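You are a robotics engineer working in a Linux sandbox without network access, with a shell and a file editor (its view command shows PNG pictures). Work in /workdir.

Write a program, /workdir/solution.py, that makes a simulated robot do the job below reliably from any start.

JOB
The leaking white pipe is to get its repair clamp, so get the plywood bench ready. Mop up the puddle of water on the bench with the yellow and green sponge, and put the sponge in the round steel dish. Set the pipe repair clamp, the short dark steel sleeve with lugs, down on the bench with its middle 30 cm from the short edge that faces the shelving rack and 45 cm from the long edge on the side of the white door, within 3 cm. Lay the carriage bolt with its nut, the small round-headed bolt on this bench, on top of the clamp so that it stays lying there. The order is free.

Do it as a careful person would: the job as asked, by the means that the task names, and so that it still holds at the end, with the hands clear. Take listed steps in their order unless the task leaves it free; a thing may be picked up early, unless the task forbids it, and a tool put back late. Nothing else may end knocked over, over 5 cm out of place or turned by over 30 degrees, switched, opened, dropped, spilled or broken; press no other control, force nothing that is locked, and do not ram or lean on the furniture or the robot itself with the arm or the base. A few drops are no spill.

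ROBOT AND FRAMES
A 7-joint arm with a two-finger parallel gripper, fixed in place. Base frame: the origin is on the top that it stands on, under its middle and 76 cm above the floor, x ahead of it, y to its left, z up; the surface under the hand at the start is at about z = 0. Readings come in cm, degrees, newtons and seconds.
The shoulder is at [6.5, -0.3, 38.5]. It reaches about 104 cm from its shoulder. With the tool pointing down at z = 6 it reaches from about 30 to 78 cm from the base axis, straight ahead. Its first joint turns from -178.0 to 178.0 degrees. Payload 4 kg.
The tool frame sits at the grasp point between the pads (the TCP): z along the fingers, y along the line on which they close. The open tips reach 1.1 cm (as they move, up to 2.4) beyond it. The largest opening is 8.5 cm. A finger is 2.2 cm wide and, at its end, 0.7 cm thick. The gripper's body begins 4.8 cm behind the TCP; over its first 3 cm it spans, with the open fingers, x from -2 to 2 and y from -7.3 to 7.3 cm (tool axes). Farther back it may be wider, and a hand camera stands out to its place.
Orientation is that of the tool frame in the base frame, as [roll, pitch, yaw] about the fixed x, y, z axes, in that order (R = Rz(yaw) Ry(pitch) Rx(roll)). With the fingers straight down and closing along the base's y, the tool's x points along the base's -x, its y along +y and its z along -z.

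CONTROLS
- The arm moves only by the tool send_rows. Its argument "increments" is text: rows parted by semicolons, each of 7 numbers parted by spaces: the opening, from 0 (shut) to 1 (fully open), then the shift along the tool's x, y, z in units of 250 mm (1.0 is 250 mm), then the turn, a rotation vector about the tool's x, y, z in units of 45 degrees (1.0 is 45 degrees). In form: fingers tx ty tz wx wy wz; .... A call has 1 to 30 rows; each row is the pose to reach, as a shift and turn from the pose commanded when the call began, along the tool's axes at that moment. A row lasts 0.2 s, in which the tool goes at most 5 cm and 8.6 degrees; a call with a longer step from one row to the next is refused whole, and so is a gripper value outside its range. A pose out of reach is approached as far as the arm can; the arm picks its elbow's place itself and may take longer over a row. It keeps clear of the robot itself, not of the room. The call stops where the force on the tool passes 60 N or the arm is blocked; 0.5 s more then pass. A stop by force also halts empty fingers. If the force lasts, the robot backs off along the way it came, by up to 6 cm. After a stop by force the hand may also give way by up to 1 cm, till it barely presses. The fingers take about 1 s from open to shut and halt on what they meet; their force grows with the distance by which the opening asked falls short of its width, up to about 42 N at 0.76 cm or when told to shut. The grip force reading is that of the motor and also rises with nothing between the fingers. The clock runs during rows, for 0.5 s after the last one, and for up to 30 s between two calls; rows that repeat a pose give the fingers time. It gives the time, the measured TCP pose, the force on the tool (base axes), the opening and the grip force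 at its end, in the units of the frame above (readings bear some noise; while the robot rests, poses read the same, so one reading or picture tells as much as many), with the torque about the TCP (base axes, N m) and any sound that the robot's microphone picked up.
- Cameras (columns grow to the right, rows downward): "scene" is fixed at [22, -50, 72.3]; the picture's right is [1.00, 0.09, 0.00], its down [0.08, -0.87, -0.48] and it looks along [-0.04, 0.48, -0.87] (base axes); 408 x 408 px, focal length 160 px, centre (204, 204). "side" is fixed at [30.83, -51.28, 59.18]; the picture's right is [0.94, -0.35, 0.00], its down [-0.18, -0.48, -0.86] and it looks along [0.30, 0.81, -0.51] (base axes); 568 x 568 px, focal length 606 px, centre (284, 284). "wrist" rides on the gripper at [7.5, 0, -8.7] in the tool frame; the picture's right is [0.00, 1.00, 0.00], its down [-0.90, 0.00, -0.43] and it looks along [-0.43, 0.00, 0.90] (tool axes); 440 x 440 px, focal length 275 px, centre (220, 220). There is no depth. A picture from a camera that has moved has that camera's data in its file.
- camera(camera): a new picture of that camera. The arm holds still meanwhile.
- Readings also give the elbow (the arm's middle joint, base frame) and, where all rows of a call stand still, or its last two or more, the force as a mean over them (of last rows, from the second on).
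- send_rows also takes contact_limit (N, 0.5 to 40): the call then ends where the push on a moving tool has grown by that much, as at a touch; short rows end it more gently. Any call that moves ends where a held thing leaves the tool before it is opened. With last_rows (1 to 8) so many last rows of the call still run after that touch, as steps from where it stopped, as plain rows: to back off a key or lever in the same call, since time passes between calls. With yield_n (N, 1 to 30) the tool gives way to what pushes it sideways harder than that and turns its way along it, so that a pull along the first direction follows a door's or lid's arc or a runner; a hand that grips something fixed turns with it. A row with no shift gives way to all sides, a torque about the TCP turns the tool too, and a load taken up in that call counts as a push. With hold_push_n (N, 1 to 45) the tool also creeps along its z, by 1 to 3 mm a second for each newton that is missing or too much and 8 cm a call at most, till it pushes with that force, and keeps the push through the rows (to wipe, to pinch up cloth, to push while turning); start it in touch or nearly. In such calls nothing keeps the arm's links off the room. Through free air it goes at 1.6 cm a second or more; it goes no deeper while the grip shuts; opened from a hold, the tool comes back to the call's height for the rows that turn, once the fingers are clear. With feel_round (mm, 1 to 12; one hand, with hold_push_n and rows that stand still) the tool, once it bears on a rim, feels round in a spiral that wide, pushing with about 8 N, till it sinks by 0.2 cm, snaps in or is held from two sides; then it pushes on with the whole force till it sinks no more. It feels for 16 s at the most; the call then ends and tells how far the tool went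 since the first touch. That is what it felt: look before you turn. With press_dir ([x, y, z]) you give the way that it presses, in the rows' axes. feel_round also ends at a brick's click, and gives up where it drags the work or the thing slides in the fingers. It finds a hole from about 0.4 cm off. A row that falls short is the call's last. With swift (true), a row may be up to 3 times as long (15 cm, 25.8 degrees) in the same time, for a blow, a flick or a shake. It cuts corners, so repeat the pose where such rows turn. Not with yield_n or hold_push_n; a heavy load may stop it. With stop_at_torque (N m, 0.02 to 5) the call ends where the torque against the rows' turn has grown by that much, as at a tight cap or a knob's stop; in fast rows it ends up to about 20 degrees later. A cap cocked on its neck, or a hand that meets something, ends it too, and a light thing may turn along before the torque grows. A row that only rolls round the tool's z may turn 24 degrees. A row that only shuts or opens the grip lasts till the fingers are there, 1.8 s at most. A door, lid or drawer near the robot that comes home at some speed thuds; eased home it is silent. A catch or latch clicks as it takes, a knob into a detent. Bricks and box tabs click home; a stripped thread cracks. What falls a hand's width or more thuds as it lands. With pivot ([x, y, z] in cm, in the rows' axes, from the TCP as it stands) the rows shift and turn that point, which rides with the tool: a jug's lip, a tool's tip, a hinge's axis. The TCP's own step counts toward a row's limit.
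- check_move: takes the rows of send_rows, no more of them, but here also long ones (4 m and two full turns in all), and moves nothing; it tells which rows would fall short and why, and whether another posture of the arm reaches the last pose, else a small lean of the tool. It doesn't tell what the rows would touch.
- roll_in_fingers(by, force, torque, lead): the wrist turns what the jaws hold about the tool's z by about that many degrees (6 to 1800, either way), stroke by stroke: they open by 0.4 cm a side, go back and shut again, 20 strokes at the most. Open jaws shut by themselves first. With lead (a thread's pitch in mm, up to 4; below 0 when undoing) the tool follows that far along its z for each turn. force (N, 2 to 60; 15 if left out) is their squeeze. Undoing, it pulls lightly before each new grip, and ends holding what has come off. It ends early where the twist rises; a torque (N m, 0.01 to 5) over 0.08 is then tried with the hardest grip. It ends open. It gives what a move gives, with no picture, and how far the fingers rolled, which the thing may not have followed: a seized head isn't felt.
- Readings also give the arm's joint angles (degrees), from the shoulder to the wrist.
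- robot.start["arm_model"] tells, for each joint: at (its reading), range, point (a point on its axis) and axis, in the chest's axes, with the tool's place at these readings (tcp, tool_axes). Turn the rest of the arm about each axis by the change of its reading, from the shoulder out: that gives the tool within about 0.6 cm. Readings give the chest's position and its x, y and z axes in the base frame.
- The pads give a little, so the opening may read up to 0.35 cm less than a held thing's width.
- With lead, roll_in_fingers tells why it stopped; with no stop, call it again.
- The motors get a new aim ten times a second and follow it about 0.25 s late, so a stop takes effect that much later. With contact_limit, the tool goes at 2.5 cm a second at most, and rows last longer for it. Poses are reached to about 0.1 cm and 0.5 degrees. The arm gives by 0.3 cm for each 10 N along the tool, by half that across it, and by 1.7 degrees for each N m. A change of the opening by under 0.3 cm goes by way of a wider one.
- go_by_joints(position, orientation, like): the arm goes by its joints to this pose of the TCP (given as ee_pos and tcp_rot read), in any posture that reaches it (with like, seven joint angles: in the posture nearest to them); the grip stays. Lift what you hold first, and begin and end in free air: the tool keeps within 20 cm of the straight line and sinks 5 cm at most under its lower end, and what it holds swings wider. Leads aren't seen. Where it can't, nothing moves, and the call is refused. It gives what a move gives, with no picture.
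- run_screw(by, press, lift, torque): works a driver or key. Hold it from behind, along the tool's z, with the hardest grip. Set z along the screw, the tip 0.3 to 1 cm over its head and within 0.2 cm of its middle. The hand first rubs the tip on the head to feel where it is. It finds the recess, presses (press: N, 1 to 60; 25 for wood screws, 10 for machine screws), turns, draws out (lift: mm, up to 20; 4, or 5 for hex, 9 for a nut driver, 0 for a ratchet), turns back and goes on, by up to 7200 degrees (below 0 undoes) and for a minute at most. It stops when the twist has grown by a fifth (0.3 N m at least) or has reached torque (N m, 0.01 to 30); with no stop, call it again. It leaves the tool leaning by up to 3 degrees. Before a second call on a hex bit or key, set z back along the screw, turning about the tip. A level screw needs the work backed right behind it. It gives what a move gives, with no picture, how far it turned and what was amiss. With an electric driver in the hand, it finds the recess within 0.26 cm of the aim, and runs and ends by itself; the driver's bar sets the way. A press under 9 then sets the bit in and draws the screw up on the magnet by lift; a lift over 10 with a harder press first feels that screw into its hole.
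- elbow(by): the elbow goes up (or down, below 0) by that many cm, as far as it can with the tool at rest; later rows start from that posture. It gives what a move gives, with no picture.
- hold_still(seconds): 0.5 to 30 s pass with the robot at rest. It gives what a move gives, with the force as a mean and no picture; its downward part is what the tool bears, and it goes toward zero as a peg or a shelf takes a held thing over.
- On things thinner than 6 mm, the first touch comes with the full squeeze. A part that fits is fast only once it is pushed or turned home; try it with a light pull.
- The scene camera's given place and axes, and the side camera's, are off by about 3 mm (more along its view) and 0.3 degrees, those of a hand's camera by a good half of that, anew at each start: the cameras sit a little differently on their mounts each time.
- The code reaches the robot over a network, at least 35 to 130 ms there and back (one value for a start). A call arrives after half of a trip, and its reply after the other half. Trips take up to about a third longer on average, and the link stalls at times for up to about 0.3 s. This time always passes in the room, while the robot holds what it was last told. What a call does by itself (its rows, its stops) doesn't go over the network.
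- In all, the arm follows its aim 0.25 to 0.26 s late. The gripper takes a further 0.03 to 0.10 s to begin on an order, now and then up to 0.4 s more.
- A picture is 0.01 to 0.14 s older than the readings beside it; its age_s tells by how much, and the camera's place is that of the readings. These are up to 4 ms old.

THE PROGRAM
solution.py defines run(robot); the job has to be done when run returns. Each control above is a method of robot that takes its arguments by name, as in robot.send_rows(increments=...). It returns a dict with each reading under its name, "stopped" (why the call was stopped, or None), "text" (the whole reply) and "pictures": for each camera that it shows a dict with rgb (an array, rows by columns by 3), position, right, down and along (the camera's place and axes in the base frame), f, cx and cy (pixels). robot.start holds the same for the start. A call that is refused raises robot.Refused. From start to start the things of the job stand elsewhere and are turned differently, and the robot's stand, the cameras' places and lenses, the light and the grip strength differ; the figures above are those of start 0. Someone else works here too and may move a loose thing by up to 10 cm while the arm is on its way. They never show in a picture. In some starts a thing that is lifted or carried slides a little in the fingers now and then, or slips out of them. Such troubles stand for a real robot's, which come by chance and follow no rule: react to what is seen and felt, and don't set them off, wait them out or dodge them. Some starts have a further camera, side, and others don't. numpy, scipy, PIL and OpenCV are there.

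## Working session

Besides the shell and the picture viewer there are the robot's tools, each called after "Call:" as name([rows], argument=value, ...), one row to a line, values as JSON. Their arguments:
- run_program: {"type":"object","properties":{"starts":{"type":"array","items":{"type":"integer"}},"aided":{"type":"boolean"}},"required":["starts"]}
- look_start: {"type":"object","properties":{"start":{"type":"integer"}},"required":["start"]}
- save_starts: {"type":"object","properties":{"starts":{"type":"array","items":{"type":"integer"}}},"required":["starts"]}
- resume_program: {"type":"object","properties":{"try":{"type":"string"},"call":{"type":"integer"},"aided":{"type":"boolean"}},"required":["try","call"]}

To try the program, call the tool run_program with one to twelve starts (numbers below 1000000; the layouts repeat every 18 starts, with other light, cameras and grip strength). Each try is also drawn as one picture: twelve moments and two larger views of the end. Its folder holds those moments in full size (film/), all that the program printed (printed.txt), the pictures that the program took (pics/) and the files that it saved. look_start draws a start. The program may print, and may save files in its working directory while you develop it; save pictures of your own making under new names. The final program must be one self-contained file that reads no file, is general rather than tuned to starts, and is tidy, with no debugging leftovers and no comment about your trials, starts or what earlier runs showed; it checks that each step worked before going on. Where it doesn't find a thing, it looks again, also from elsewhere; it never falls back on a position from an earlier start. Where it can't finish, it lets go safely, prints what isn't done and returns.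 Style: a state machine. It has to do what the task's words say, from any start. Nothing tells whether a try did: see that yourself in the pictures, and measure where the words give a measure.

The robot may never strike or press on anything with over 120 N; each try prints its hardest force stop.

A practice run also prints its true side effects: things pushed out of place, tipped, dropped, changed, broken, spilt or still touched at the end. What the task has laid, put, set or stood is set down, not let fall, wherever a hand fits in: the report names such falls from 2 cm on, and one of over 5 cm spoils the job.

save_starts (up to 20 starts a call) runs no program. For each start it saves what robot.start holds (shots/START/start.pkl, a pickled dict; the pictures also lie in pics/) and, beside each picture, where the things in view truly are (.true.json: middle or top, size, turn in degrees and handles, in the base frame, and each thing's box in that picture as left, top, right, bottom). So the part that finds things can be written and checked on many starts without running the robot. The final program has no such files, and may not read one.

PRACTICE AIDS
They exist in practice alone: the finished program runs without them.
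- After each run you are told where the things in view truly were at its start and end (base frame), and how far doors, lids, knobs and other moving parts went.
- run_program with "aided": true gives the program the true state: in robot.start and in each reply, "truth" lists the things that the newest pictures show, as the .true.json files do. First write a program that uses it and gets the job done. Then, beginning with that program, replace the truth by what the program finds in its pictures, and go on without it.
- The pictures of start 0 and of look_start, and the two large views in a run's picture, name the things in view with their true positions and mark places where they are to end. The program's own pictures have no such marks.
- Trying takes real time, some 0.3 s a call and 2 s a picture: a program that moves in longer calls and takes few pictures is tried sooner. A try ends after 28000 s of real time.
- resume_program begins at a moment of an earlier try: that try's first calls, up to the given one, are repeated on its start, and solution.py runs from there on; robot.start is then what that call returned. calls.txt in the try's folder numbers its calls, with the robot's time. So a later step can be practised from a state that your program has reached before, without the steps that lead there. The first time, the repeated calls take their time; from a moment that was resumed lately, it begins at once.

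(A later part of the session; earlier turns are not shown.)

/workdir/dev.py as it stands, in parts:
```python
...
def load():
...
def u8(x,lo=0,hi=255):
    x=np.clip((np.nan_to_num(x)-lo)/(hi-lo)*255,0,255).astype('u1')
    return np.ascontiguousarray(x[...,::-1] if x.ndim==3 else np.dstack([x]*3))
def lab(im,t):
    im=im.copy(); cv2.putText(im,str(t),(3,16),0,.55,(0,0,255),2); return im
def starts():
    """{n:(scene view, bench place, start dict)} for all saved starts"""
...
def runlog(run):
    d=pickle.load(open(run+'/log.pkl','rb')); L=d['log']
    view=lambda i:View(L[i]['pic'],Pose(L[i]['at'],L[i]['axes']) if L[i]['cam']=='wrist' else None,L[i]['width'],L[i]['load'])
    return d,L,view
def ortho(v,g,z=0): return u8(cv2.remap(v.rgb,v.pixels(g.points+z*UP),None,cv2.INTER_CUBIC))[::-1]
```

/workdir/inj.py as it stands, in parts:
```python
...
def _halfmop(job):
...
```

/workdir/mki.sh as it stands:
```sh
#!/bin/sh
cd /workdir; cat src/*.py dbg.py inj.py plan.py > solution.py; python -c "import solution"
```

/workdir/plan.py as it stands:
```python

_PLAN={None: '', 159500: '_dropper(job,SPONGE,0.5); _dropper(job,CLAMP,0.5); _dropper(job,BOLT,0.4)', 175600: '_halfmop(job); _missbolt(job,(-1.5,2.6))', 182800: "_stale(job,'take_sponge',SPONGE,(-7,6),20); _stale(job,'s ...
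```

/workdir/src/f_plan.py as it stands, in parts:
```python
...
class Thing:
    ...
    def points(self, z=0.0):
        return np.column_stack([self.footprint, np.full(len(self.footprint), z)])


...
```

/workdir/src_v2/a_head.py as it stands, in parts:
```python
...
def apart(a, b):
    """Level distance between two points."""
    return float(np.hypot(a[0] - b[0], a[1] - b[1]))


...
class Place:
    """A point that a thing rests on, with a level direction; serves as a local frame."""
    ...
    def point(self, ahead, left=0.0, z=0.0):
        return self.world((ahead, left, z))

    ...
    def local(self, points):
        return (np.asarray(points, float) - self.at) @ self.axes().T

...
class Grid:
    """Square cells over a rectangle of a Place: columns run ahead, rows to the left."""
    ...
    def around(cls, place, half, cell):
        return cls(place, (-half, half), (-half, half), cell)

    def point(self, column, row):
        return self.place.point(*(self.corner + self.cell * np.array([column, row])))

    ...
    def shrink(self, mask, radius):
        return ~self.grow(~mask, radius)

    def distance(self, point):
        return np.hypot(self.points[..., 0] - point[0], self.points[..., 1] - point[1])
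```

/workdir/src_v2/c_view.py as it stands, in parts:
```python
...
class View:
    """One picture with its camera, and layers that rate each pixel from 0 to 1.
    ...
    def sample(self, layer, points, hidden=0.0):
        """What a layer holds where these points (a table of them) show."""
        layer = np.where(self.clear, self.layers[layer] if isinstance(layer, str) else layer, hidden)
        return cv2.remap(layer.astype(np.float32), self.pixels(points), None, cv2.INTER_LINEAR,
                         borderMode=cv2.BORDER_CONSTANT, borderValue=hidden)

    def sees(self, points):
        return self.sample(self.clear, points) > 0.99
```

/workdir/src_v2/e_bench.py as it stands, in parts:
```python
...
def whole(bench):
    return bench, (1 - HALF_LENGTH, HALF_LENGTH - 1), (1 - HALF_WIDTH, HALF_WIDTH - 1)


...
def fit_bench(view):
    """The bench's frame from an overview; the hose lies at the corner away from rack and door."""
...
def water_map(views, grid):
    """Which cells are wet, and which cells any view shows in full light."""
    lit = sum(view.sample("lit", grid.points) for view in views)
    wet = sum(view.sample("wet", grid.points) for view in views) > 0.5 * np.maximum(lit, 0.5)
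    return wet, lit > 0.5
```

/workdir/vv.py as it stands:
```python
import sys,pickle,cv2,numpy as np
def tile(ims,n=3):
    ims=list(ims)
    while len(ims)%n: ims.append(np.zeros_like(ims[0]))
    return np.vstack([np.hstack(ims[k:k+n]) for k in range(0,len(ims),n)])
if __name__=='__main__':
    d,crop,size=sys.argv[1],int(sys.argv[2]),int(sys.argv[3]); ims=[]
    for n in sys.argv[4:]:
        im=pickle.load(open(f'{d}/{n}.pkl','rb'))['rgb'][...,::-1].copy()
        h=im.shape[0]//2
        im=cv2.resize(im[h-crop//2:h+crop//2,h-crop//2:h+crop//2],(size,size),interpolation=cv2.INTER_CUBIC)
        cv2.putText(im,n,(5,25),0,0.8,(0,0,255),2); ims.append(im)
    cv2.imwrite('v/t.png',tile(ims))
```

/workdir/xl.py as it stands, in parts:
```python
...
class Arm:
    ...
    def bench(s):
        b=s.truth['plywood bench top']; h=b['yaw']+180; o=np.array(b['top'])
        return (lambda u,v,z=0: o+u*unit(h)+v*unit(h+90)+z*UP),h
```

View /workdir/v/t.png

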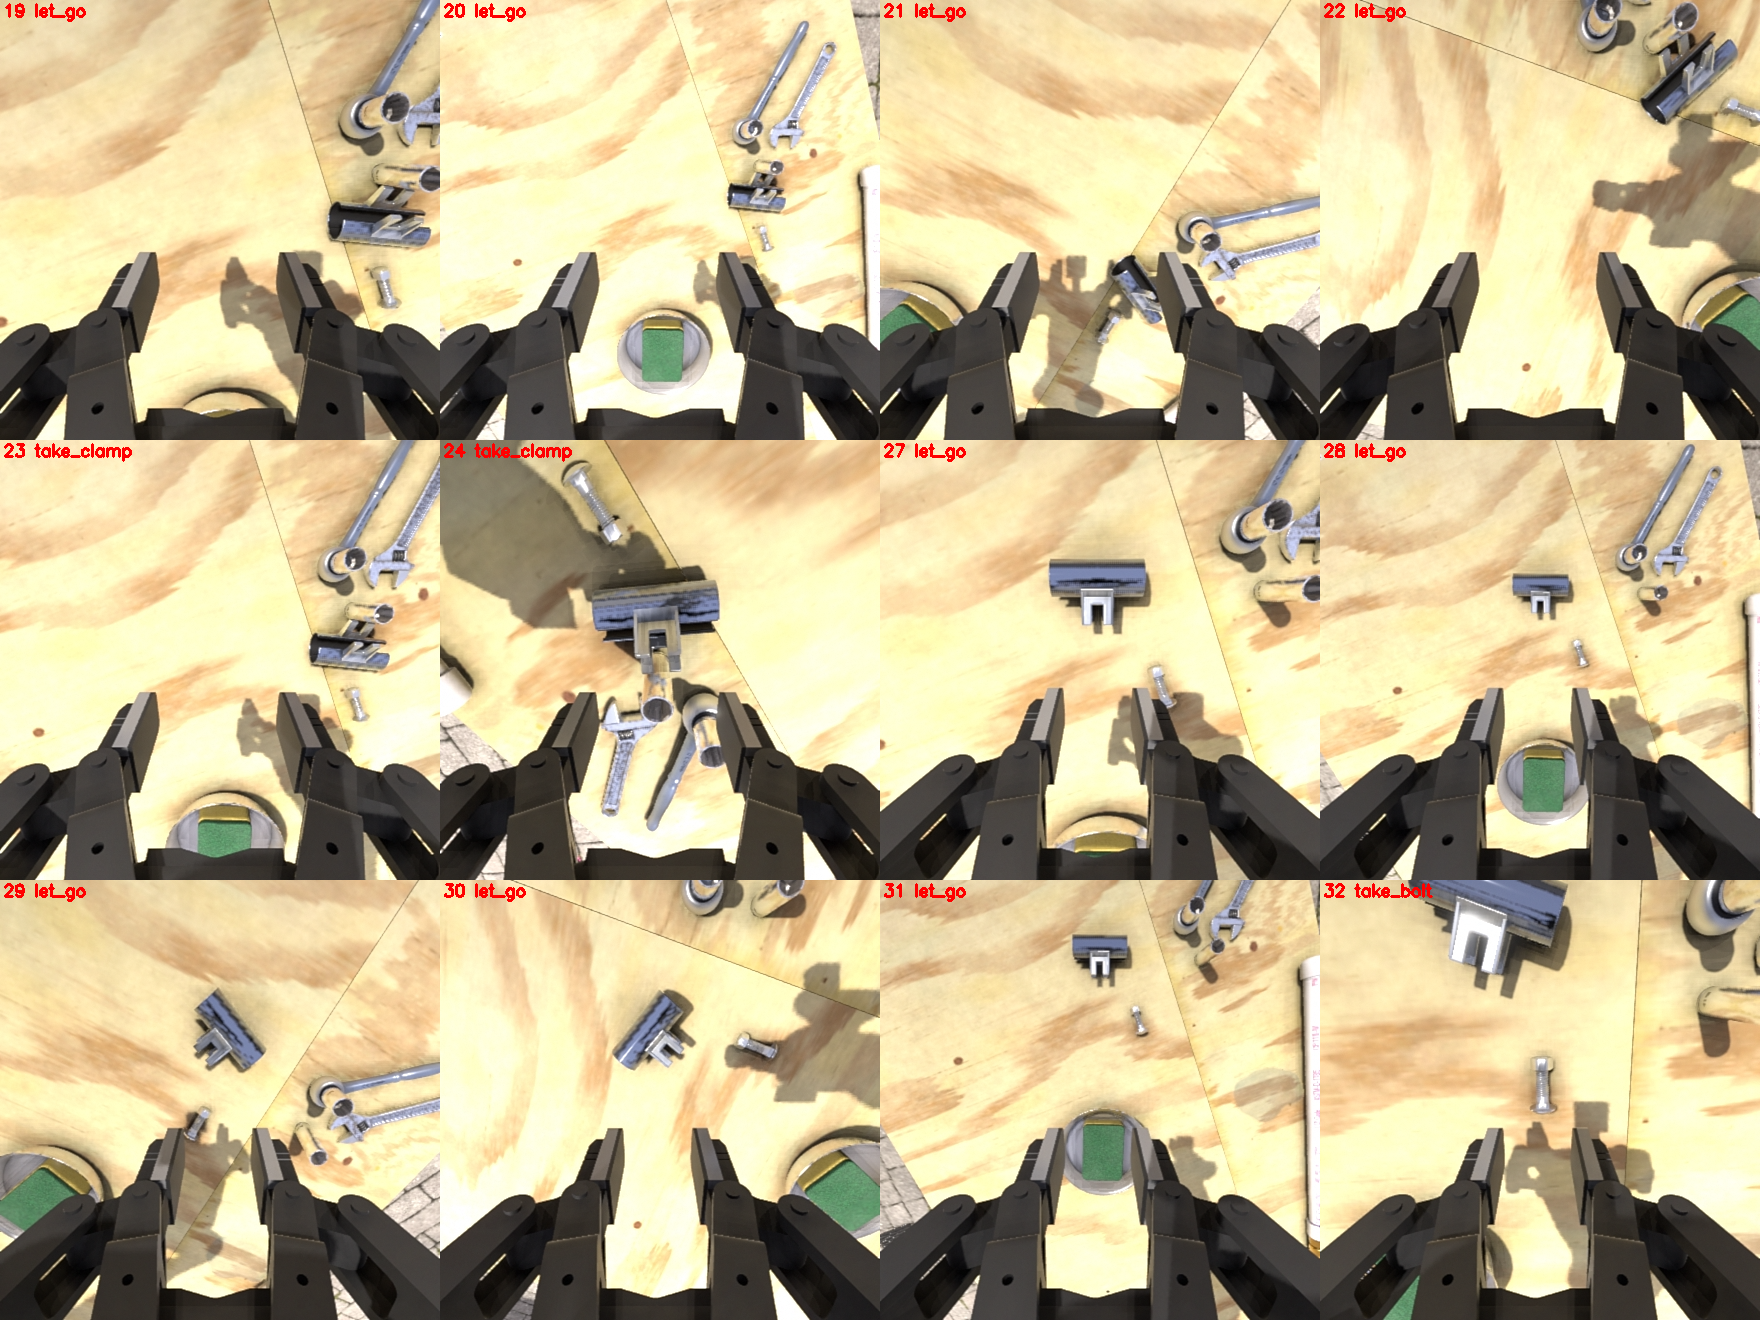

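```bash
cd /workdir && cat > d14.py <<'E'
from dev import *
d,L,view=runlog(sys.argv[1]); P=d['puddle']; g=Grid.around(Place(P.mean(0)),18,0.1); ims=[]
for i,e in enumerate(L):
    if e['cam']!='wrist': continue
    v=view(i)
    if v.sees(P[None]).mean()>0.7:
        im=ortho(v,g); ims.append(lab(im,f"{i} {e['state']} {v.sample('wet',P[None]).mean():.2f}"))
cv2.imwrite('v/t.png',tile(ims[:15],5))
E
python d14.py runs/018_start0; grep -n -B2 -A30 "^> mop" runs/018_start0/events.txt | sed -n 12,75p | cut -c1-140
```

```text
20-> recover t=71 cpu=24 pic=8 w=4.73 gf=0.1 z=11.14
21-> let_go t=72 cpu=24 pic=8 w=4.73 gf=0.0 z=11.14
22-   send2  t=73.6 at=[27.5, -13.9] z=11.14 aim=11.14 w=8.52 gf=0.1 F=[-0.9, -0.5, 0.2]  
23-   sponge None pic=8
24-   sponge None pic=9
25-   sponge None pic=10
26-   sponge ([28.8, 13.0, 0.0], 11, 0.93) pic=11
27-> take_sponge t=86 cpu=26 pic=12 w=8.52 gf=0.1 z=22.26
28-   send2  t=87.1 at=[27.8, -16.3] z=22.26 aim=22.26 w=8.52 gf=0.0 F=[-0.3, -0.6, -0.1]  
29-   sponge ([28.8, 13.2, 0.0], 12, 0.96) pic=12
30-   send11 {'contact_limit': 6.0} t=94.8 at=[28.8, 13.2] z=2.84 aim=2.90 w=8.52 gf=0.1 F=[-0.3, -0.7, 0.2]  
31-   send2  t=96.4 at=[28.8, 13.2] z=3.01 aim=2.84 w=4.91 gf=7.4 F=[0.3, -0.4, 3.7]  
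32:> mop t=96 cpu=27 pic=13 w=4.91 gf=7.4 z=3.01
33-   send3  t=97.7 at=[28.8, 13.2] z=5.57 aim=5.71 w=4.91 gf=5.6 F=[-0.2, 0.2, 0.5]  
34-   send16  t=101.5 at=[27.6, -14.0] z=6.19 aim=6.10 w=4.91 gf=5.8 F=[0.0, -0.1, 0.0]  
35-   send1  t=102.3 at=[27.5, -13.9] z=6.15 aim=6.19 w=4.91 gf=5.6 F=[-0.1, 0.5, -0.9]  
36-   send15 {'contact_limit': 3.0} t=105.2 at=[27.5, -14.0] z=3.25 aim=1.70 w=4.91 gf=5.4 F=[-0.5, -0.3, 1.4] stopped in row 12: the force 
37-   send1  t=106.0 at=[27.4, -14.0] z=3.30 aim=3.25 w=4.91 gf=5.3 F=[0.5, 0.0, 1.7]  
38-   send16  t=109.8 at=[30.6, -7.0] z=3.26 aim=3.25 w=4.91 gf=5.7 F=[-0.8, -1.7, 0.5]  
39-   send8  t=112.0 at=[34.2, -8.5] z=3.25 aim=3.25 w=4.91 gf=5.6 F=[-0.9, 0.4, 1.5]  
40-   send16  t=115.8 at=[30.9, -15.5] z=3.15 aim=3.25 w=4.91 gf=6.0 F=[1.0, 0.5, 2.5]  
41-   send8  t=118.8 at=[34.3, -17.1] z=3.25 aim=3.25 w=4.91 gf=6.0 F=[-0.3, 0.8, 2.1]  
42-   send16  t=122.6 at=[37.5, -10.1] z=3.27 aim=3.25 w=4.91 gf=5.8 F=[0.0, -0.4, 0.9]  
43-   send16  t=126.4 at=[34.3, -17.0] z=3.25 aim=3.25 w=4.91 gf=5.4 F=[1.0, 0.3, 1.6]  
44-   send8  t=128.6 at=[31.0, -15.6] z=3.24 aim=3.25 w=4.91 gf=6.2 F=[0.4, -0.1, 1.3]  
45-   send16  t=132.4 at=[34.1, -8.5] z=3.20 aim=3.25 w=4.91 gf=5.8 F=[-0.6, -1.3, 1.4]  
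46-   send8  t=134.6 at=[30.6, -7.0] z=3.35 aim=3.25 w=4.91 gf=5.6 F=[0.3, 0.1, 0.6]  
47-   send16  t=138.3 at=[27.6, -14.0] z=3.26 aim=3.25 w=4.91 gf=6.3 F=[0.7, 1.3, 1.4]  
48-> stow_sponge t=138 cpu=27 pic=13 w=4.91 gf=6.3 z=3.26
49-   send4  t=139.8 at=[27.5, -14.0] z=6.35 aim=6.44 w=4.91 gf=5.5 F=[-1.0, 0.9, 0.2]  
50-   send20  t=145.2 at=[44.6, 15.6] z=8.64 aim=8.65 w=4.91 gf=5.6 F=[0.2, -1.2, 0.4]  
51-   dish ([45.0, 15.9, 0.0], 0, 0.59) pic=13
52-   send1  t=146.2 at=[45.0, 16.0] z=8.60 aim=8.64 w=4.91 gf=5.4 F=[-0.1, 0.3, -0.6]  
53-   send18 {'contact_limit': 3.0} t=150.0 at=[45.1, 15.9] z=4.67 aim=3.45 w=4.91 gf=5.7 F=[0.9, 0.5, 1.7] stopped in row 16: the force on 
54-   send2  t=151.4 at=[45.1, 15.9] z=4.56 aim=4.67 w=7.70 gf=0.0 F=[-0.1, 0.2, -0.1]  
55-> check_sponge t=153 cpu=28 pic=14 w=7.70 gf=0.0 z=10.62
56-   dish ([44.7, 15.6, 0.0], 0, 0.91) pic=14
57-   sponge ([44.9, 15.9, 1.4], 22, 0.99) pic=14
58-> inspect_water t=155 cpu=28 pic=15 w=7.70 gf=0.0 z=15.91
59-> take_clamp t=162 cpu=29 pic=17 w=7.70 gf=0.0 z=23.27
60-   send2  t=167.3 at=[68.3, 26.8] z=21.83 aim=21.85 w=5.49 gf=0.2 F=[-0.3, 0.3, -0.2]  
61-   clamp ([77.0, 0.3, 0.0], -51, 0.88) pic=18
62-   send10 {'contact_limit': 6.0} t=175.1 at=[75.6, 2.1] z=2.91 aim=2.77 w=5.49 gf=0.1 F=[-0.7, 0.0, -0.1]  
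```

View /workdir/v/t.png

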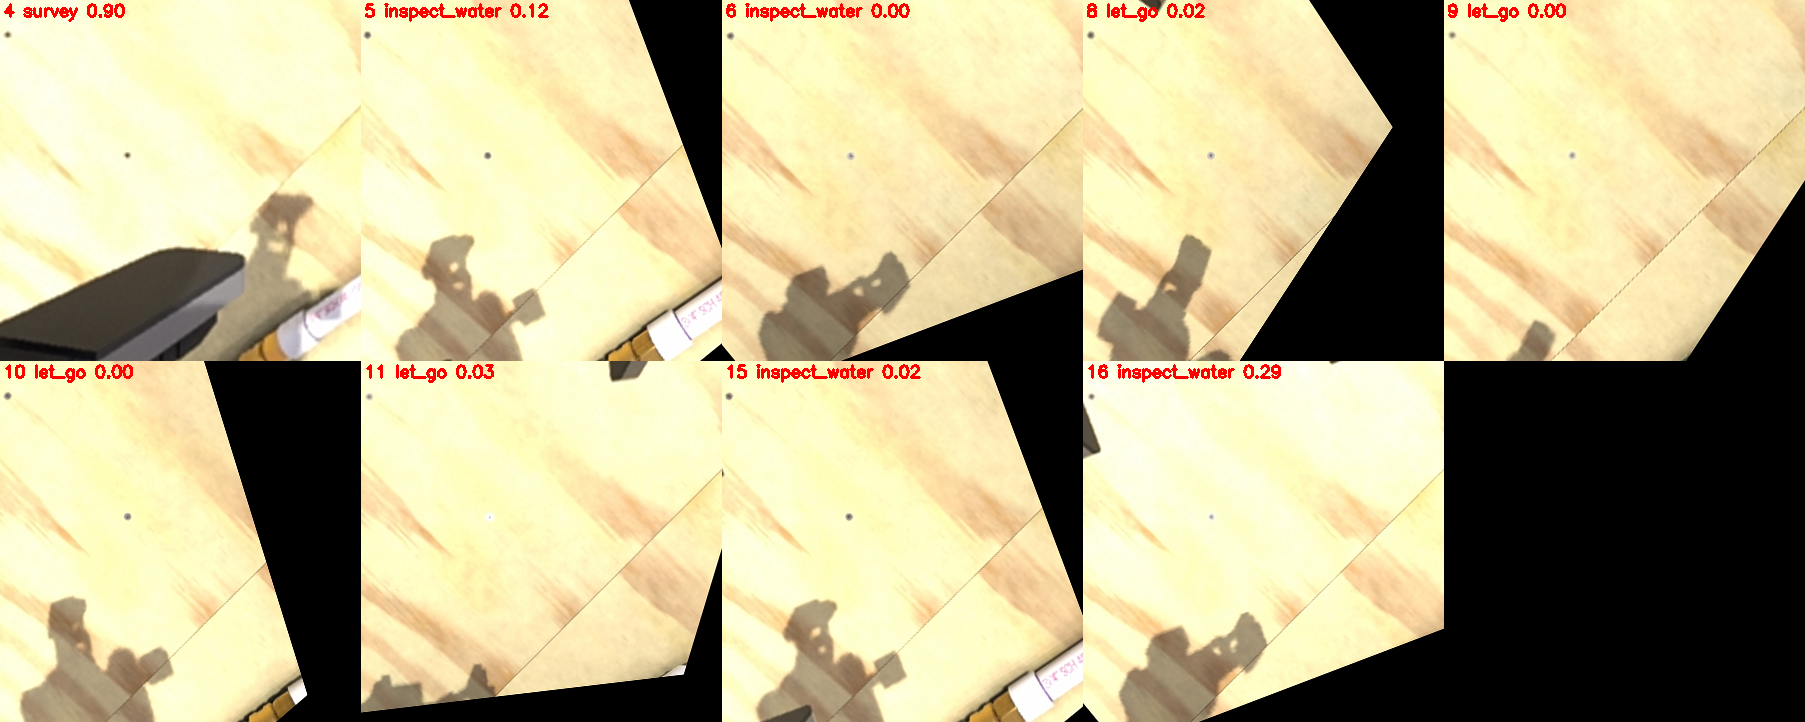

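```bash
cd /workdir && cat > d15.py <<'E'
from dev import *
ims=[]
for r in sorted(glob.glob('runs/01[3-9]*')):
    if not os.path.exists(r+'/log.pkl'): continue
    d,L,view=runlog(r); B=Place(*d['bench']); o=[]
    V=[view(i) for i,e in enumerate(L) if e['state']=='survey']
    g=Grid(*whole(B),0.5); wet,lit=water_map(V,g); lb,n=ndimage.label(g.shrink(wet,1.0)); s=np.bincount(lb.ravel(),minlength=2)[1:]*.25
    for k in np.argsort(-s)[:3]:
        if s[k]>0: o.append((float(s[k]),B.local(g.points[lb==k+1].mean(0))[:2].round().tolist()))
    print(r[5:],'clip',[round(float((v.rgb[...,0][v.layers['wood']>.9]>=252).mean()),2) for v in V],o)
E
python d15.py; python - <<'E'
import sys; sys.path.insert(0,'/workdir')
from dev import *
d,L,view=runlog('/workdir/runs/018_start0'); ims=[]
for i in (1,2,3,4): ims.append(u8(view(i).rgb))
for i in (1,2,3,4): ims.append(u8(view(i).layers['wet'],0,1))
cv2.imwrite('/workdir/v/t.png',tile(ims,4))
E
```

```text
Traceback (most recent call last):
  File "/workdir/d15.py", line 5, in <module>
    d,L,view=runlog(r); B=Place(*d['bench']); o=[]
                                 ~^^^^^^^^^
KeyError: 'bench'
```

View /workdir/v/t.png

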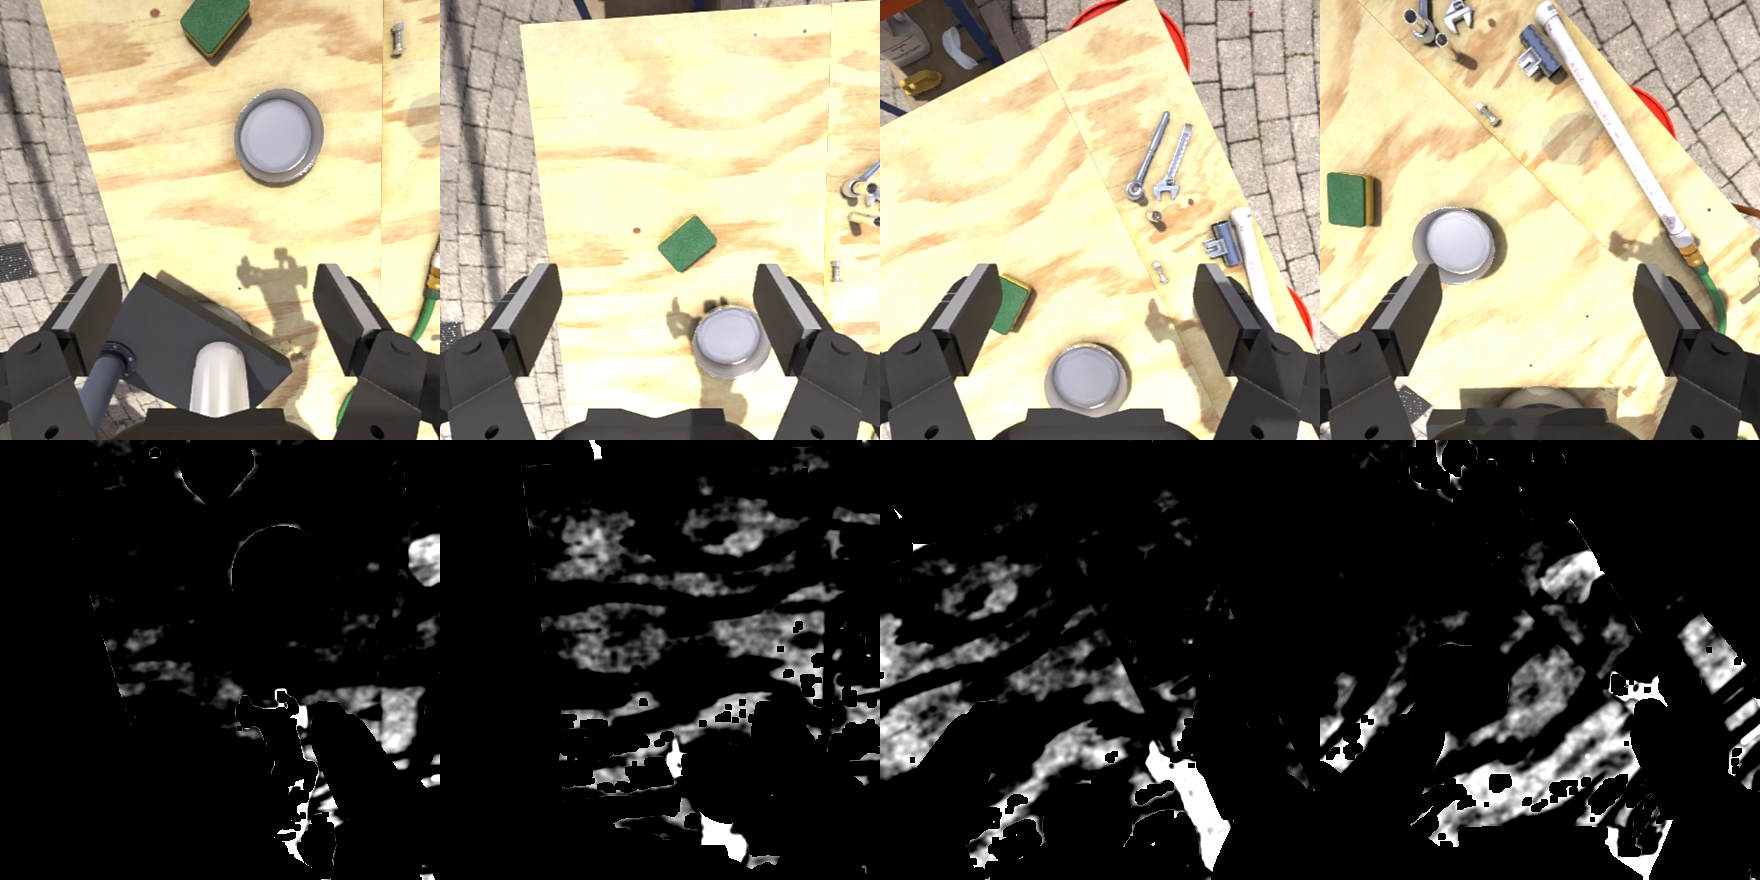

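```bash
cd /workdir && sed -i "s/    d,L,view=runlog(r); B=Place(\*d\['bench'\]); o=\[\]/    d,L,view=runlog(r)\n    if 'bench' not in d: continue\n    B=Place(*d['bench']); o=[]/" d15.py && python d15.py; cat > d16.py <<'E'
from dev import *
D=load()
for n,(V,T,B) in D.items():
    ks=[k for k in V if k not in('scene','scene0')]
    print(n,ks if n==min(D) else '',[round(float((V[k].rgb[...,0][V[k].layers['wood']>.9]>=252).mean()),2) for k in ks[:8]])
S=starts(); o=[]
for n,(_,B,s) in S.items():
    p=s['pictures']['wrist']; v=View(p); w=v.layers['wood']>.9
    o.append(f"{n}:{np.median(v.rgb[w],0).astype(int).tolist()}/{(v.rgb[...,0][w]>=252).mean():.2f}")
print(*o)
E
python d16.py
```

```text
015_start210 clip [0.0, 0.0, 0.0, 0.0] [(43.0, [15.0, -25.0])]
015_start211 clip [0.0, 0.0, 0.04, 0.06] [(42.75, [15.0, -25.0])]
015_start214 clip [0.0, 0.0, 0.0, 0.0] [(42.25, [15.0, -25.0])]
015_start215 clip [0.0, 0.0, 0.0, 0.01] [(43.25, [15.0, -25.0])]
016_start200 clip [0.0, 0.0, 0.0, 0.02] [(43.5, [15.0, -25.0]), (0.25, [18.0, 10.0])]
016_start205 clip [0.0, 0.0, 0.0, 0.0] [(40.5, [15.0, -24.0])]
016_start206 clip [0.0, 0.0, 0.0, 0.08] [(43.5, [15.0, -25.0])]
016_start213 clip [0.0, 0.0, 0.0, 0.0] [(42.5, [15.0, -25.0])]
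016_start233 clip [0.69, 0.63, 0.42, 0.21] [(44.75, [15.0, -25.0])]
016_start251 clip [0.0, 0.34, 0.0, 0.0] [(44.25, [15.0, -25.0])]
017_start217 clip [0.0, 0.0, 0.0, 0.0] [(41.5, [15.0, -25.0])]
017_start218 clip [0.0, 0.0, 0.0, 0.0] [(43.25, [15.0, -25.0])]
017_start222 clip [0.16, 0.34, 0.11, 0.0] [(41.5, [15.0, -25.0])]
017_start225 clip [0.0, 0.0, 0.0, 0.0] [(44.5, [15.0, -25.0])]
017_start227 clip [0.0, 0.0, 0.0, 0.0] [(43.0, [15.0, -25.0])]
017_start230 clip [0.0, 0.06, 0.0, 0.0] [(43.5, [15.0, -25.0]), (0.25, [23.0, 22.0])]
017_start269 clip [0.0, 0.0, 0.0, 0.0] [(44.25, [15.0, -25.0])]
017_start287 clip [0.0, 0.0, 0.01, 0.0] [(45.75, [15.0, -25.0]), (1.75, [66.0, 37.0]), (1.25, [75.0, 30.0])]
018_start0 clip [0.63, 0.9, 0.83, 0.71] [(38.5, [-11.0, -8.0]), (15.25, [-10.0, 11.0]), (13.25, [16.0, -26.0])]
018_start3 clip [0.0, 0.03, 0.0, 0.0] [(43.0, [15.0, -25.0])]
018_start4 clip [0.0, 0.0, 0.0, 0.0] [(43.5, [15.0, -25.0])]
018_start5 clip [0.0, 0.52, 0.0, 0.0] [(41.25, [15.0, -25.0]), (0.25, [19.0, 21.0])]
18 ['s0', 's1', 's2', 's3', 'p0', 'p1', 'p2', 'c0', 'c1', 'b0', 'b1', 'g0', 'd0'] [0.43, 0.06, 0.48, 0.51, 0.76, 0.26, 0.53, 0.52]
19  [0.0, 0.01, 0.0, 0.0, 0.0, 0.48, 0.0, 0.0]
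20  [0.02, 0.0, 0.0, 0.0, 0.04, 0.0, 0.0, 0.0]
21  [0.35, 0.17, 0.43, 0.38, 0.07, 0.73, 0.2, 0.37]
22  [0.03, 0.0, 0.0, 0.0, 0.07, 0.0, 0.13, 0.0]
23  [0.0, 0.0, 0.0, 0.02, 0.0, 0.0, 0.32, 0.02]
24  [0.0, 0.0, 0.0, 0.0, 0.01, 0.0, 0.0, 0.3]
25  [0.02, 0.0, 0.0, 0.04, 0.03, 0.01, 0.0, 0.0]
26  [0.0, 0.0, 0.0, 0.01, 0.0, 0.0, 0.22, 0.04]
27  [0.03, 0.02, 0.0, 0.1, 0.0, 0.0, 0.0, 0.07]
29  [0.34, 0.35, 0.02, 0.14, 0.01, 0.03, 0.01, 0.01]
30  [0.12, 0.01, 0.0, 0.0, 0.0, 0.0, 0.0, 0.0]
31  [0.27, 0.01, 0.0, 0.0, 0.15, 0.0, 0.4, 0.0]
34  [0.01, 0.23, 0.53, 0.05, 0.16, 0.0, 0.09, 0.5]
35  [0.0, 0.0, 0.0, 0.01, 0.0, 0.0, 0.0, 0.0]
0:[254, 238, 179]/0.67 1:[232, 214, 160]/0.02 2:[178, 189, 152]/0.00 3:[229, 201, 147]/0.04 4:[219, 213, 167]/0.00 5:[221, 208, 162]/0.00 6:[242, 224, 164]/0.09 7:[235, 222, 170]/0.00 8:[245, 222, 165]/0.26 9:[231, 213, 158]/0.00 10:[220, 206, 158]/0.00 11:[225, 203, 151]/0.00 12:[226, 211, 155]/0.00 13:[255, 248, 185]/0.85 14:[203, 198, 152]/0.00 15:[218, 192, 142]/0.01 16:[255, 254, 198]/0.81 17:[223, 205, 151]/0.00 100:[232, 207, 150]/0.01 101:[218, 201, 150]/0.00 102:[250, 229, 172]/0.41 103:[243, 215, 156]/0.18 104:[248, 229, 173]/0.34 105:[244, 213, 157]/0.27 106:[217, 199, 150]/0.00 107:[211, 184, 135]/0.00 108:[227, 182, 125]/0.00 109:[218, 198, 146]/0.00 110:[224, 203, 150]/0.00 111:[223, 209, 160]/0.00 112:[235, 213, 158]/0.00 113:[210, 190, 141]/0.00 114:[239, 227, 176]/0.03 115:[203, 192, 146]/0.00 116:[217, 204, 154]/0.00 117:[212, 192, 143]/0.00 118:[225, 206, 151]/0.00 119:[228, 188, 131]/0.00
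```

Call:
save_starts(starts=[120,121,122,123,124,125,126,127,128,129,130,131,132,133,134,135,136,137,138,139])

```text
shots/120: start.pkl, pics/000_scene.true.json, pics/000_wrist.true.json, pics/000_side.true.json
shots/121: start.pkl, pics/000_scene.true.json, pics/000_wrist.true.json, pics/000_side.true.json
shots/122: start.pkl, pics/000_scene.true.json, pics/000_wrist.true.json, pics/000_side.true.json
shots/123: start.pkl, pics/000_scene.true.json, pics/000_wrist.true.json, pics/000_side.true.json
shots/124: start.pkl, pics/000_scene.true.json, pics/000_wrist.true.json, pics/000_side.true.json
shots/125: start.pkl, pics/000_scene.true.json, pics/000_wrist.true.json, pics/000_side.true.json
shots/126: start.pkl, pics/000_scene.true.json, pics/000_wrist.true.json, pics/000_side.true.json
shots/127: start.pkl, pics/000_scene.true.json, pics/000_wrist.true.json, pics/000_side.true.json
shots/128: start.pkl, pics/000_scene.true.json, pics/000_wrist.true.json, pics/000_side.true.json
shots/129: start.pkl, pics/000_scene.true.json, pics/000_wrist.true.json, pics/000_side.true.json
shots/130: start.pkl, pics/000_scene.true.json, pics/000_wrist.true.json, pics/000_side.true.json
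shots/131: start.pkl, pics/000_scene.true.json, pics/000_wrist.true.json, pics/000_side.true.json
shots/132: start.pkl, pics/000_scene.true.json, pics/000_wrist.true.json, pics/000_side.true.json
shots/133: start.pkl, pics/000_scene.true.json, pics/000_wrist.true.json, pics/000_side.true.json
shots/134: start.pkl, pics/000_scene.true.json, pics/000_wrist.true.json, pics/000_side.true.json
shots/135: start.pkl, pics/000_scene.true.json, pics/000_wrist.true.json, pics/000_side.true.json
shots/136: start.pkl, pics/000_scene.true.json, pics/000_wrist.true.json, pics/000_side.true.json
shots/137: start.pkl, pics/000_scene.true.json, pics/000_wrist.true.json, pics/000_side.true.json
shots/138: start.pkl, pics/000_scene.true.json, pics/000_wrist.true.json, pics/000_side.true.json
shots/139: start.pkl, pics/000_scene.true.json, pics/000_wrist.true.json, pics/000_side.true.json
```

Call:
save_starts(starts=[140,141,142,143,144,145,146,147,148,149,150,151,152,153,154,155,156,157,158,159])

```text
shots/140: start.pkl, pics/000_scene.true.json, pics/000_wrist.true.json, pics/000_side.true.json
shots/141: start.pkl, pics/000_scene.true.json, pics/000_wrist.true.json, pics/000_side.true.json
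shots/142: start.pkl, pics/000_scene.true.json, pics/000_wrist.true.json, pics/000_side.true.json
shots/143: start.pkl, pics/000_scene.true.json, pics/000_wrist.true.json, pics/000_side.true.json
shots/144: start.pkl, pics/000_scene.true.json, pics/000_wrist.true.json, pics/000_side.true.json
shots/145: start.pkl, pics/000_scene.true.json, pics/000_wrist.true.json, pics/000_side.true.json
shots/146: start.pkl, pics/000_scene.true.json, pics/000_wrist.true.json, pics/000_side.true.json
shots/147: start.pkl, pics/000_scene.true.json, pics/000_wrist.true.json, pics/000_side.true.json
shots/148: start.pkl, pics/000_scene.true.json, pics/000_wrist.true.json, pics/000_side.true.json
shots/149: start.pkl, pics/000_scene.true.json, pics/000_wrist.true.json, pics/000_side.true.json
shots/150: start.pkl, pics/000_scene.true.json, pics/000_wrist.true.json, pics/000_side.true.json
shots/151: start.pkl, pics/000_scene.true.json, pics/000_wrist.true.json, pics/000_side.true.json
shots/152: start.pkl, pics/000_scene.true.json, pics/000_wrist.true.json, pics/000_side.true.json
shots/153: start.pkl, pics/000_scene.true.json, pics/000_wrist.true.json, pics/000_side.true.json
shots/154: start.pkl, pics/000_scene.true.json, pics/000_wrist.true.json, pics/000_side.true.json
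shots/155: start.pkl, pics/000_scene.true.json, pics/000_wrist.true.json, pics/000_side.true.json
shots/156: start.pkl, pics/000_scene.true.json, pics/000_wrist.true.json, pics/000_side.true.json
shots/157: start.pkl, pics/000_scene.true.json, pics/000_wrist.true.json, pics/000_side.true.json
shots/158: start.pkl, pics/000_scene.true.json, pics/000_wrist.true.json, pics/000_side.true.json
shots/159: start.pkl, pics/000_scene.true.json, pics/000_wrist.true.json, pics/000_side.true.json
```

Call:
save_starts(starts=[160,161,162,163,164,165,166,167,168,169,170,171,172,173,174,175,176,177,178,179])

```text
shots/160: start.pkl, pics/000_scene.true.json, pics/000_wrist.true.json, pics/000_side.true.json
shots/161: start.pkl, pics/000_scene.true.json, pics/000_wrist.true.json, pics/000_side.true.json
shots/162: start.pkl, pics/000_scene.true.json, pics/000_wrist.true.json, pics/000_side.true.json
shots/163: start.pkl, pics/000_scene.true.json, pics/000_wrist.true.json, pics/000_side.true.json
shots/164: start.pkl, pics/000_scene.true.json, pics/000_wrist.true.json, pics/000_side.true.json
shots/165: start.pkl, pics/000_scene.true.json, pics/000_wrist.true.json, pics/000_side.true.json
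shots/166: start.pkl, pics/000_scene.true.json, pics/000_wrist.true.json, pics/000_side.true.json
shots/167: start.pkl, pics/000_scene.true.json, pics/000_wrist.true.json, pics/000_side.true.json
shots/168: start.pkl, pics/000_scene.true.json, pics/000_wrist.true.json, pics/000_side.true.json
shots/169: start.pkl, pics/000_scene.true.json, pics/000_wrist.true.json, pics/000_side.true.json
shots/170: start.pkl, pics/000_scene.true.json, pics/000_wrist.true.json, pics/000_side.true.json
shots/171: start.pkl, pics/000_scene.true.json, pics/000_wrist.true.json, pics/000_side.true.json
shots/172: start.pkl, pics/000_scene.true.json, pics/000_wrist.true.json, pics/000_side.true.json
shots/173: start.pkl, pics/000_scene.true.json, pics/000_wrist.true.json, pics/000_side.true.json
shots/174: start.pkl, pics/000_scene.true.json, pics/000_wrist.true.json, pics/000_side.true.json
shots/175: start.pkl, pics/000_scene.true.json, pics/000_wrist.true.json, pics/000_side.true.json
shots/176: start.pkl, pics/000_scene.true.json, pics/000_wrist.true.json, pics/000_side.true.json
shots/177: start.pkl, pics/000_scene.true.json, pics/000_wrist.true.json, pics/000_side.true.json
shots/178: start.pkl, pics/000_scene.true.json, pics/000_wrist.true.json, pics/000_side.true.json
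shots/179: start.pkl, pics/000_scene.true.json, pics/000_wrist.true.json, pics/000_side.true.json
```

Call:
save_starts(starts=[180,181,182,183,184,185,186,187,188,189,190,191,192,193,194,195,196,197,198,199])

```text
shots/180: start.pkl, pics/000_scene.true.json, pics/000_wrist.true.json, pics/000_side.true.json
shots/181: start.pkl, pics/000_scene.true.json, pics/000_wrist.true.json, pics/000_side.true.json
shots/182: start.pkl, pics/000_scene.true.json, pics/000_wrist.true.json, pics/000_side.true.json
shots/183: start.pkl, pics/000_scene.true.json, pics/000_wrist.true.json, pics/000_side.true.json
shots/184: start.pkl, pics/000_scene.true.json, pics/000_wrist.true.json, pics/000_side.true.json
shots/185: start.pkl, pics/000_scene.true.json, pics/000_wrist.true.json, pics/000_side.true.json
shots/186: start.pkl, pics/000_scene.true.json, pics/000_wrist.true.json, pics/000_side.true.json
shots/187: start.pkl, pics/000_scene.true.json, pics/000_wrist.true.json, pics/000_side.true.json
shots/188: start.pkl, pics/000_scene.true.json, pics/000_wrist.true.json, pics/000_side.true.json
shots/189: start.pkl, pics/000_scene.true.json, pics/000_wrist.true.json, pics/000_side.true.json
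shots/190: start.pkl, pics/000_scene.true.json, pics/000_wrist.true.json, pics/000_side.true.json
shots/191: start.pkl, pics/000_scene.true.json, pics/000_wrist.true.json, pics/000_side.true.json
shots/192: start.pkl, pics/000_scene.true.json, pics/000_wrist.true.json, pics/000_side.true.json
shots/193: start.pkl, pics/000_scene.true.json, pics/000_wrist.true.json, pics/000_side.true.json
shots/194: start.pkl, pics/000_scene.true.json, pics/000_wrist.true.json, pics/000_side.true.json
shots/195: start.pkl, pics/000_scene.true.json, pics/000_wrist.true.json, pics/000_side.true.json
shots/196: start.pkl, pics/000_scene.true.json, pics/000_wrist.true.json, pics/000_side.true.json
shots/197: start.pkl, pics/000_scene.true.json, pics/000_wrist.true.json, pics/000_side.true.json
shots/198: start.pkl, pics/000_scene.true.json, pics/000_wrist.true.json, pics/000_side.true.json
shots/199: start.pkl, pics/000_scene.true.json, pics/000_wrist.true.json, pics/000_side.true.json
```

```bash
cd /workdir; cat > d17.py <<'E'
from dev import *
import json
R=[];bad=[]
for d in glob.glob('shots/*'):
    n=int(os.path.basename(d)); s=pickle.load(open(d+'/start.pkl','rb')); row=[n]
    for c in('wrist','scene'):
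        v=View(s['pictures'][c]); w=v.layers['wood']>.9; row+=np.median(v.rgb[w],0).astype(int).tolist()
    R.append(row)
    b=[x for x in json.load(open(d+'/pics/000_scene.true.json'))['things'] if x['name']=='plywood bench top'][0]; B=Place(np.array(b['top']),b['yaw']+180)
    f=fit_bench(v); e=apart(f.point(46,-7),B.point(46,-21.9)) if f else 99
    if e>2.5: bad.append((n,round(e,1)))
R=np.array(R); o=np.argsort(-R[:,1:4].sum(1)); print(len(R),'wrist bright',R[o[:14],:4].tolist(),'\ndark',R[o[-5:],:4].tolist())
o=np.argsort(-R[:,4:].sum(1)); print('scene bright',R[o[:6]][:,[0,4,5,6]].tolist(),'dark',R[o[-4:]][:,[0,4,5,6]].tolist())
c=R[:,3]/R[:,1]; o=np.argsort(c); print('cast',R[o[:4],:4].tolist(),R[o[-4:],:4].tolist()); print('bench bad',bad)
E
python d17.py; cat e5.py | head -50
```

```text
import pickle
def run(robot):
    a=Arm(robot); T={t['name']:t for t in robot.start['truth']}
    b=T['plywood bench top']; B=Place(np.array(b['top']),b['yaw']+180)
    out={'start':{k:v for k,v in robot.start.items()}}
    def shot(n,cam='wrist'):
        r=robot.camera(camera=cam); out[n]=dict(pic=r['pictures'][cam],at=a.pose.at,axes=a.pose.axes,width=a.width,truth=r['truth'],q=a.reply['joint angles'])
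    def go(n,pose,floor=12):
        try: a.travel(pose,floor); shot(n)
        except Trouble as e: print(n,e,a.reply['joint angles'])
    for k,(u,v) in enumerate([(12,-2),(52,0),(52,-32),(15,-32)]):
        t=B.point(u,v)
        if apart(t,SHOULDER)<30: t=flat(SHOULDER)+30*unit(azimuth(t))
        go(f's{k}',camera_pose(t,52),20)
    shot('scene','scene')
    pud=B.point(16,-38)
    for k,(sw,sl) in enumerate([(0,0),(50,12),(-50,12)]):
        go(f'p{k}',camera_pose(pud,32,sw,sl))
    c=Place(flat(T['pipe repair clamp']['centre']),T['pipe repair clamp']['yaw']+90)
    go('c0',camera_pose(c.at,22))
    for p in range(0,40,2):
        pose=Pose(c.point(-2.25,0,2.75),tool_axes(c.angle,p))
        if pose.in_reach(): break
    a.grip(5.5); go('c1',pose.shifted(-7*pose.axes[:,2]),9)
    bo=Place(flat(T['carriage bolt']['centre']),B.angle)
    go('b0',camera_pose(bo.at,22))
    a.grip(3.2); go('b1',Pose(bo.point(0,0,9),tool_axes(bo.angle,3)),9)
    a.grip(8.5); a.rise_to(14)
    go('g0',camera_pose(flat(T['sponge']['centre']),26))
    go('d0',camera_pose(flat(T['steel parts dish']['centre']),30))
    pickle.dump(out,open('data.pkl','wb'))
    print({k:(int(v['q'][2]),int(v['q'][4]),int(v['q'][6])) for k,v in out.items() if k in ('s0','p2','c1','d0')})Traceback (most recent call last):
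  File "/workdir/d17.py", line 9, in <module>
    b=[x for x in json.load(open(d+'/pics/000_scene.true.json'))['things'] if x['name']=='plywood bench top'][0]; B=Place(np.array(b['top']),b['yaw']+180)
      ~~~~~~~~~~~~~~~~~~~~~~~~~~~~~~~~~~~~~~~~~~~~~~~~~~~~~~~~~~~~~~~~~~~~~~~~~~~~~~~~~~~~~~~~~~~~~~~~~~~~~~~^^^
IndexError: list index out of range
```

```bash
cd /workdir && sed -i "s|open(d+'/pics/000_scene.true.json')|open(f'shots/{n%18}/pics/000_scene.true.json')|" d17.py && python d17.py; grep -L "plywood bench top" shots/*/pics/000_scene.true.json
```

```text
118 wrist bright [[16, 255, 254, 198], [129, 255, 248, 187], [13, 255, 248, 185], [121, 255, 245, 187], [198, 254, 245, 187], [138, 255, 243, 186], [126, 254, 242, 185], [131, 255, 240, 181], [166, 255, 238, 179], [0, 254, 238, 179], [167, 254, 236, 175], [191, 254, 237, 172], [125, 253, 234, 174], [185, 249, 232, 173]] 
dark [[2, 178, 189, 152], [172, 201, 179, 132], [144, 195, 180, 136], [181, 194, 178, 134], [128, 185, 176, 133]]
scene bright [[9, 255, 252, 198], [113, 254, 249, 197], [172, 255, 246, 189], [196, 255, 246, 189], [131, 255, 246, 188], [189, 254, 245, 188]] dark [[134, 191, 173, 129], [171, 184, 172, 132], [192, 178, 163, 122], [126, 158, 143, 108]]
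cast [[108, 227, 182, 125], [119, 228, 188, 131], [195, 224, 193, 139], [127, 237, 202, 149]] [[193, 228, 221, 174], [16, 255, 254, 198], [2, 178, 189, 152], [180, 205, 217, 176]]
bench bad []
shots/123/pics/000_scene.true.json
shots/141/pics/000_scene.true.json
shots/159/pics/000_scene.true.json
shots/177/pics/000_scene.true.json
shots/195/pics/000_scene.true.json
```

```bash
cd /workdir && cat >> inj.py <<'E'
def _truepuddle(job):
    def find_puddle():
        g=job.space.grid; job.puddle=g.points[g.distance(job.bench.point(15,-24.5))<3.5]; return job.inspect_water
    job.find_puddle=find_puddle
E
cat > plan.py <<'E'

_PLAN={None:"_truepuddle(job); _halfmop(job); job.TRIES=3"}
E
./mki.sh
```

```text
(no output)
```

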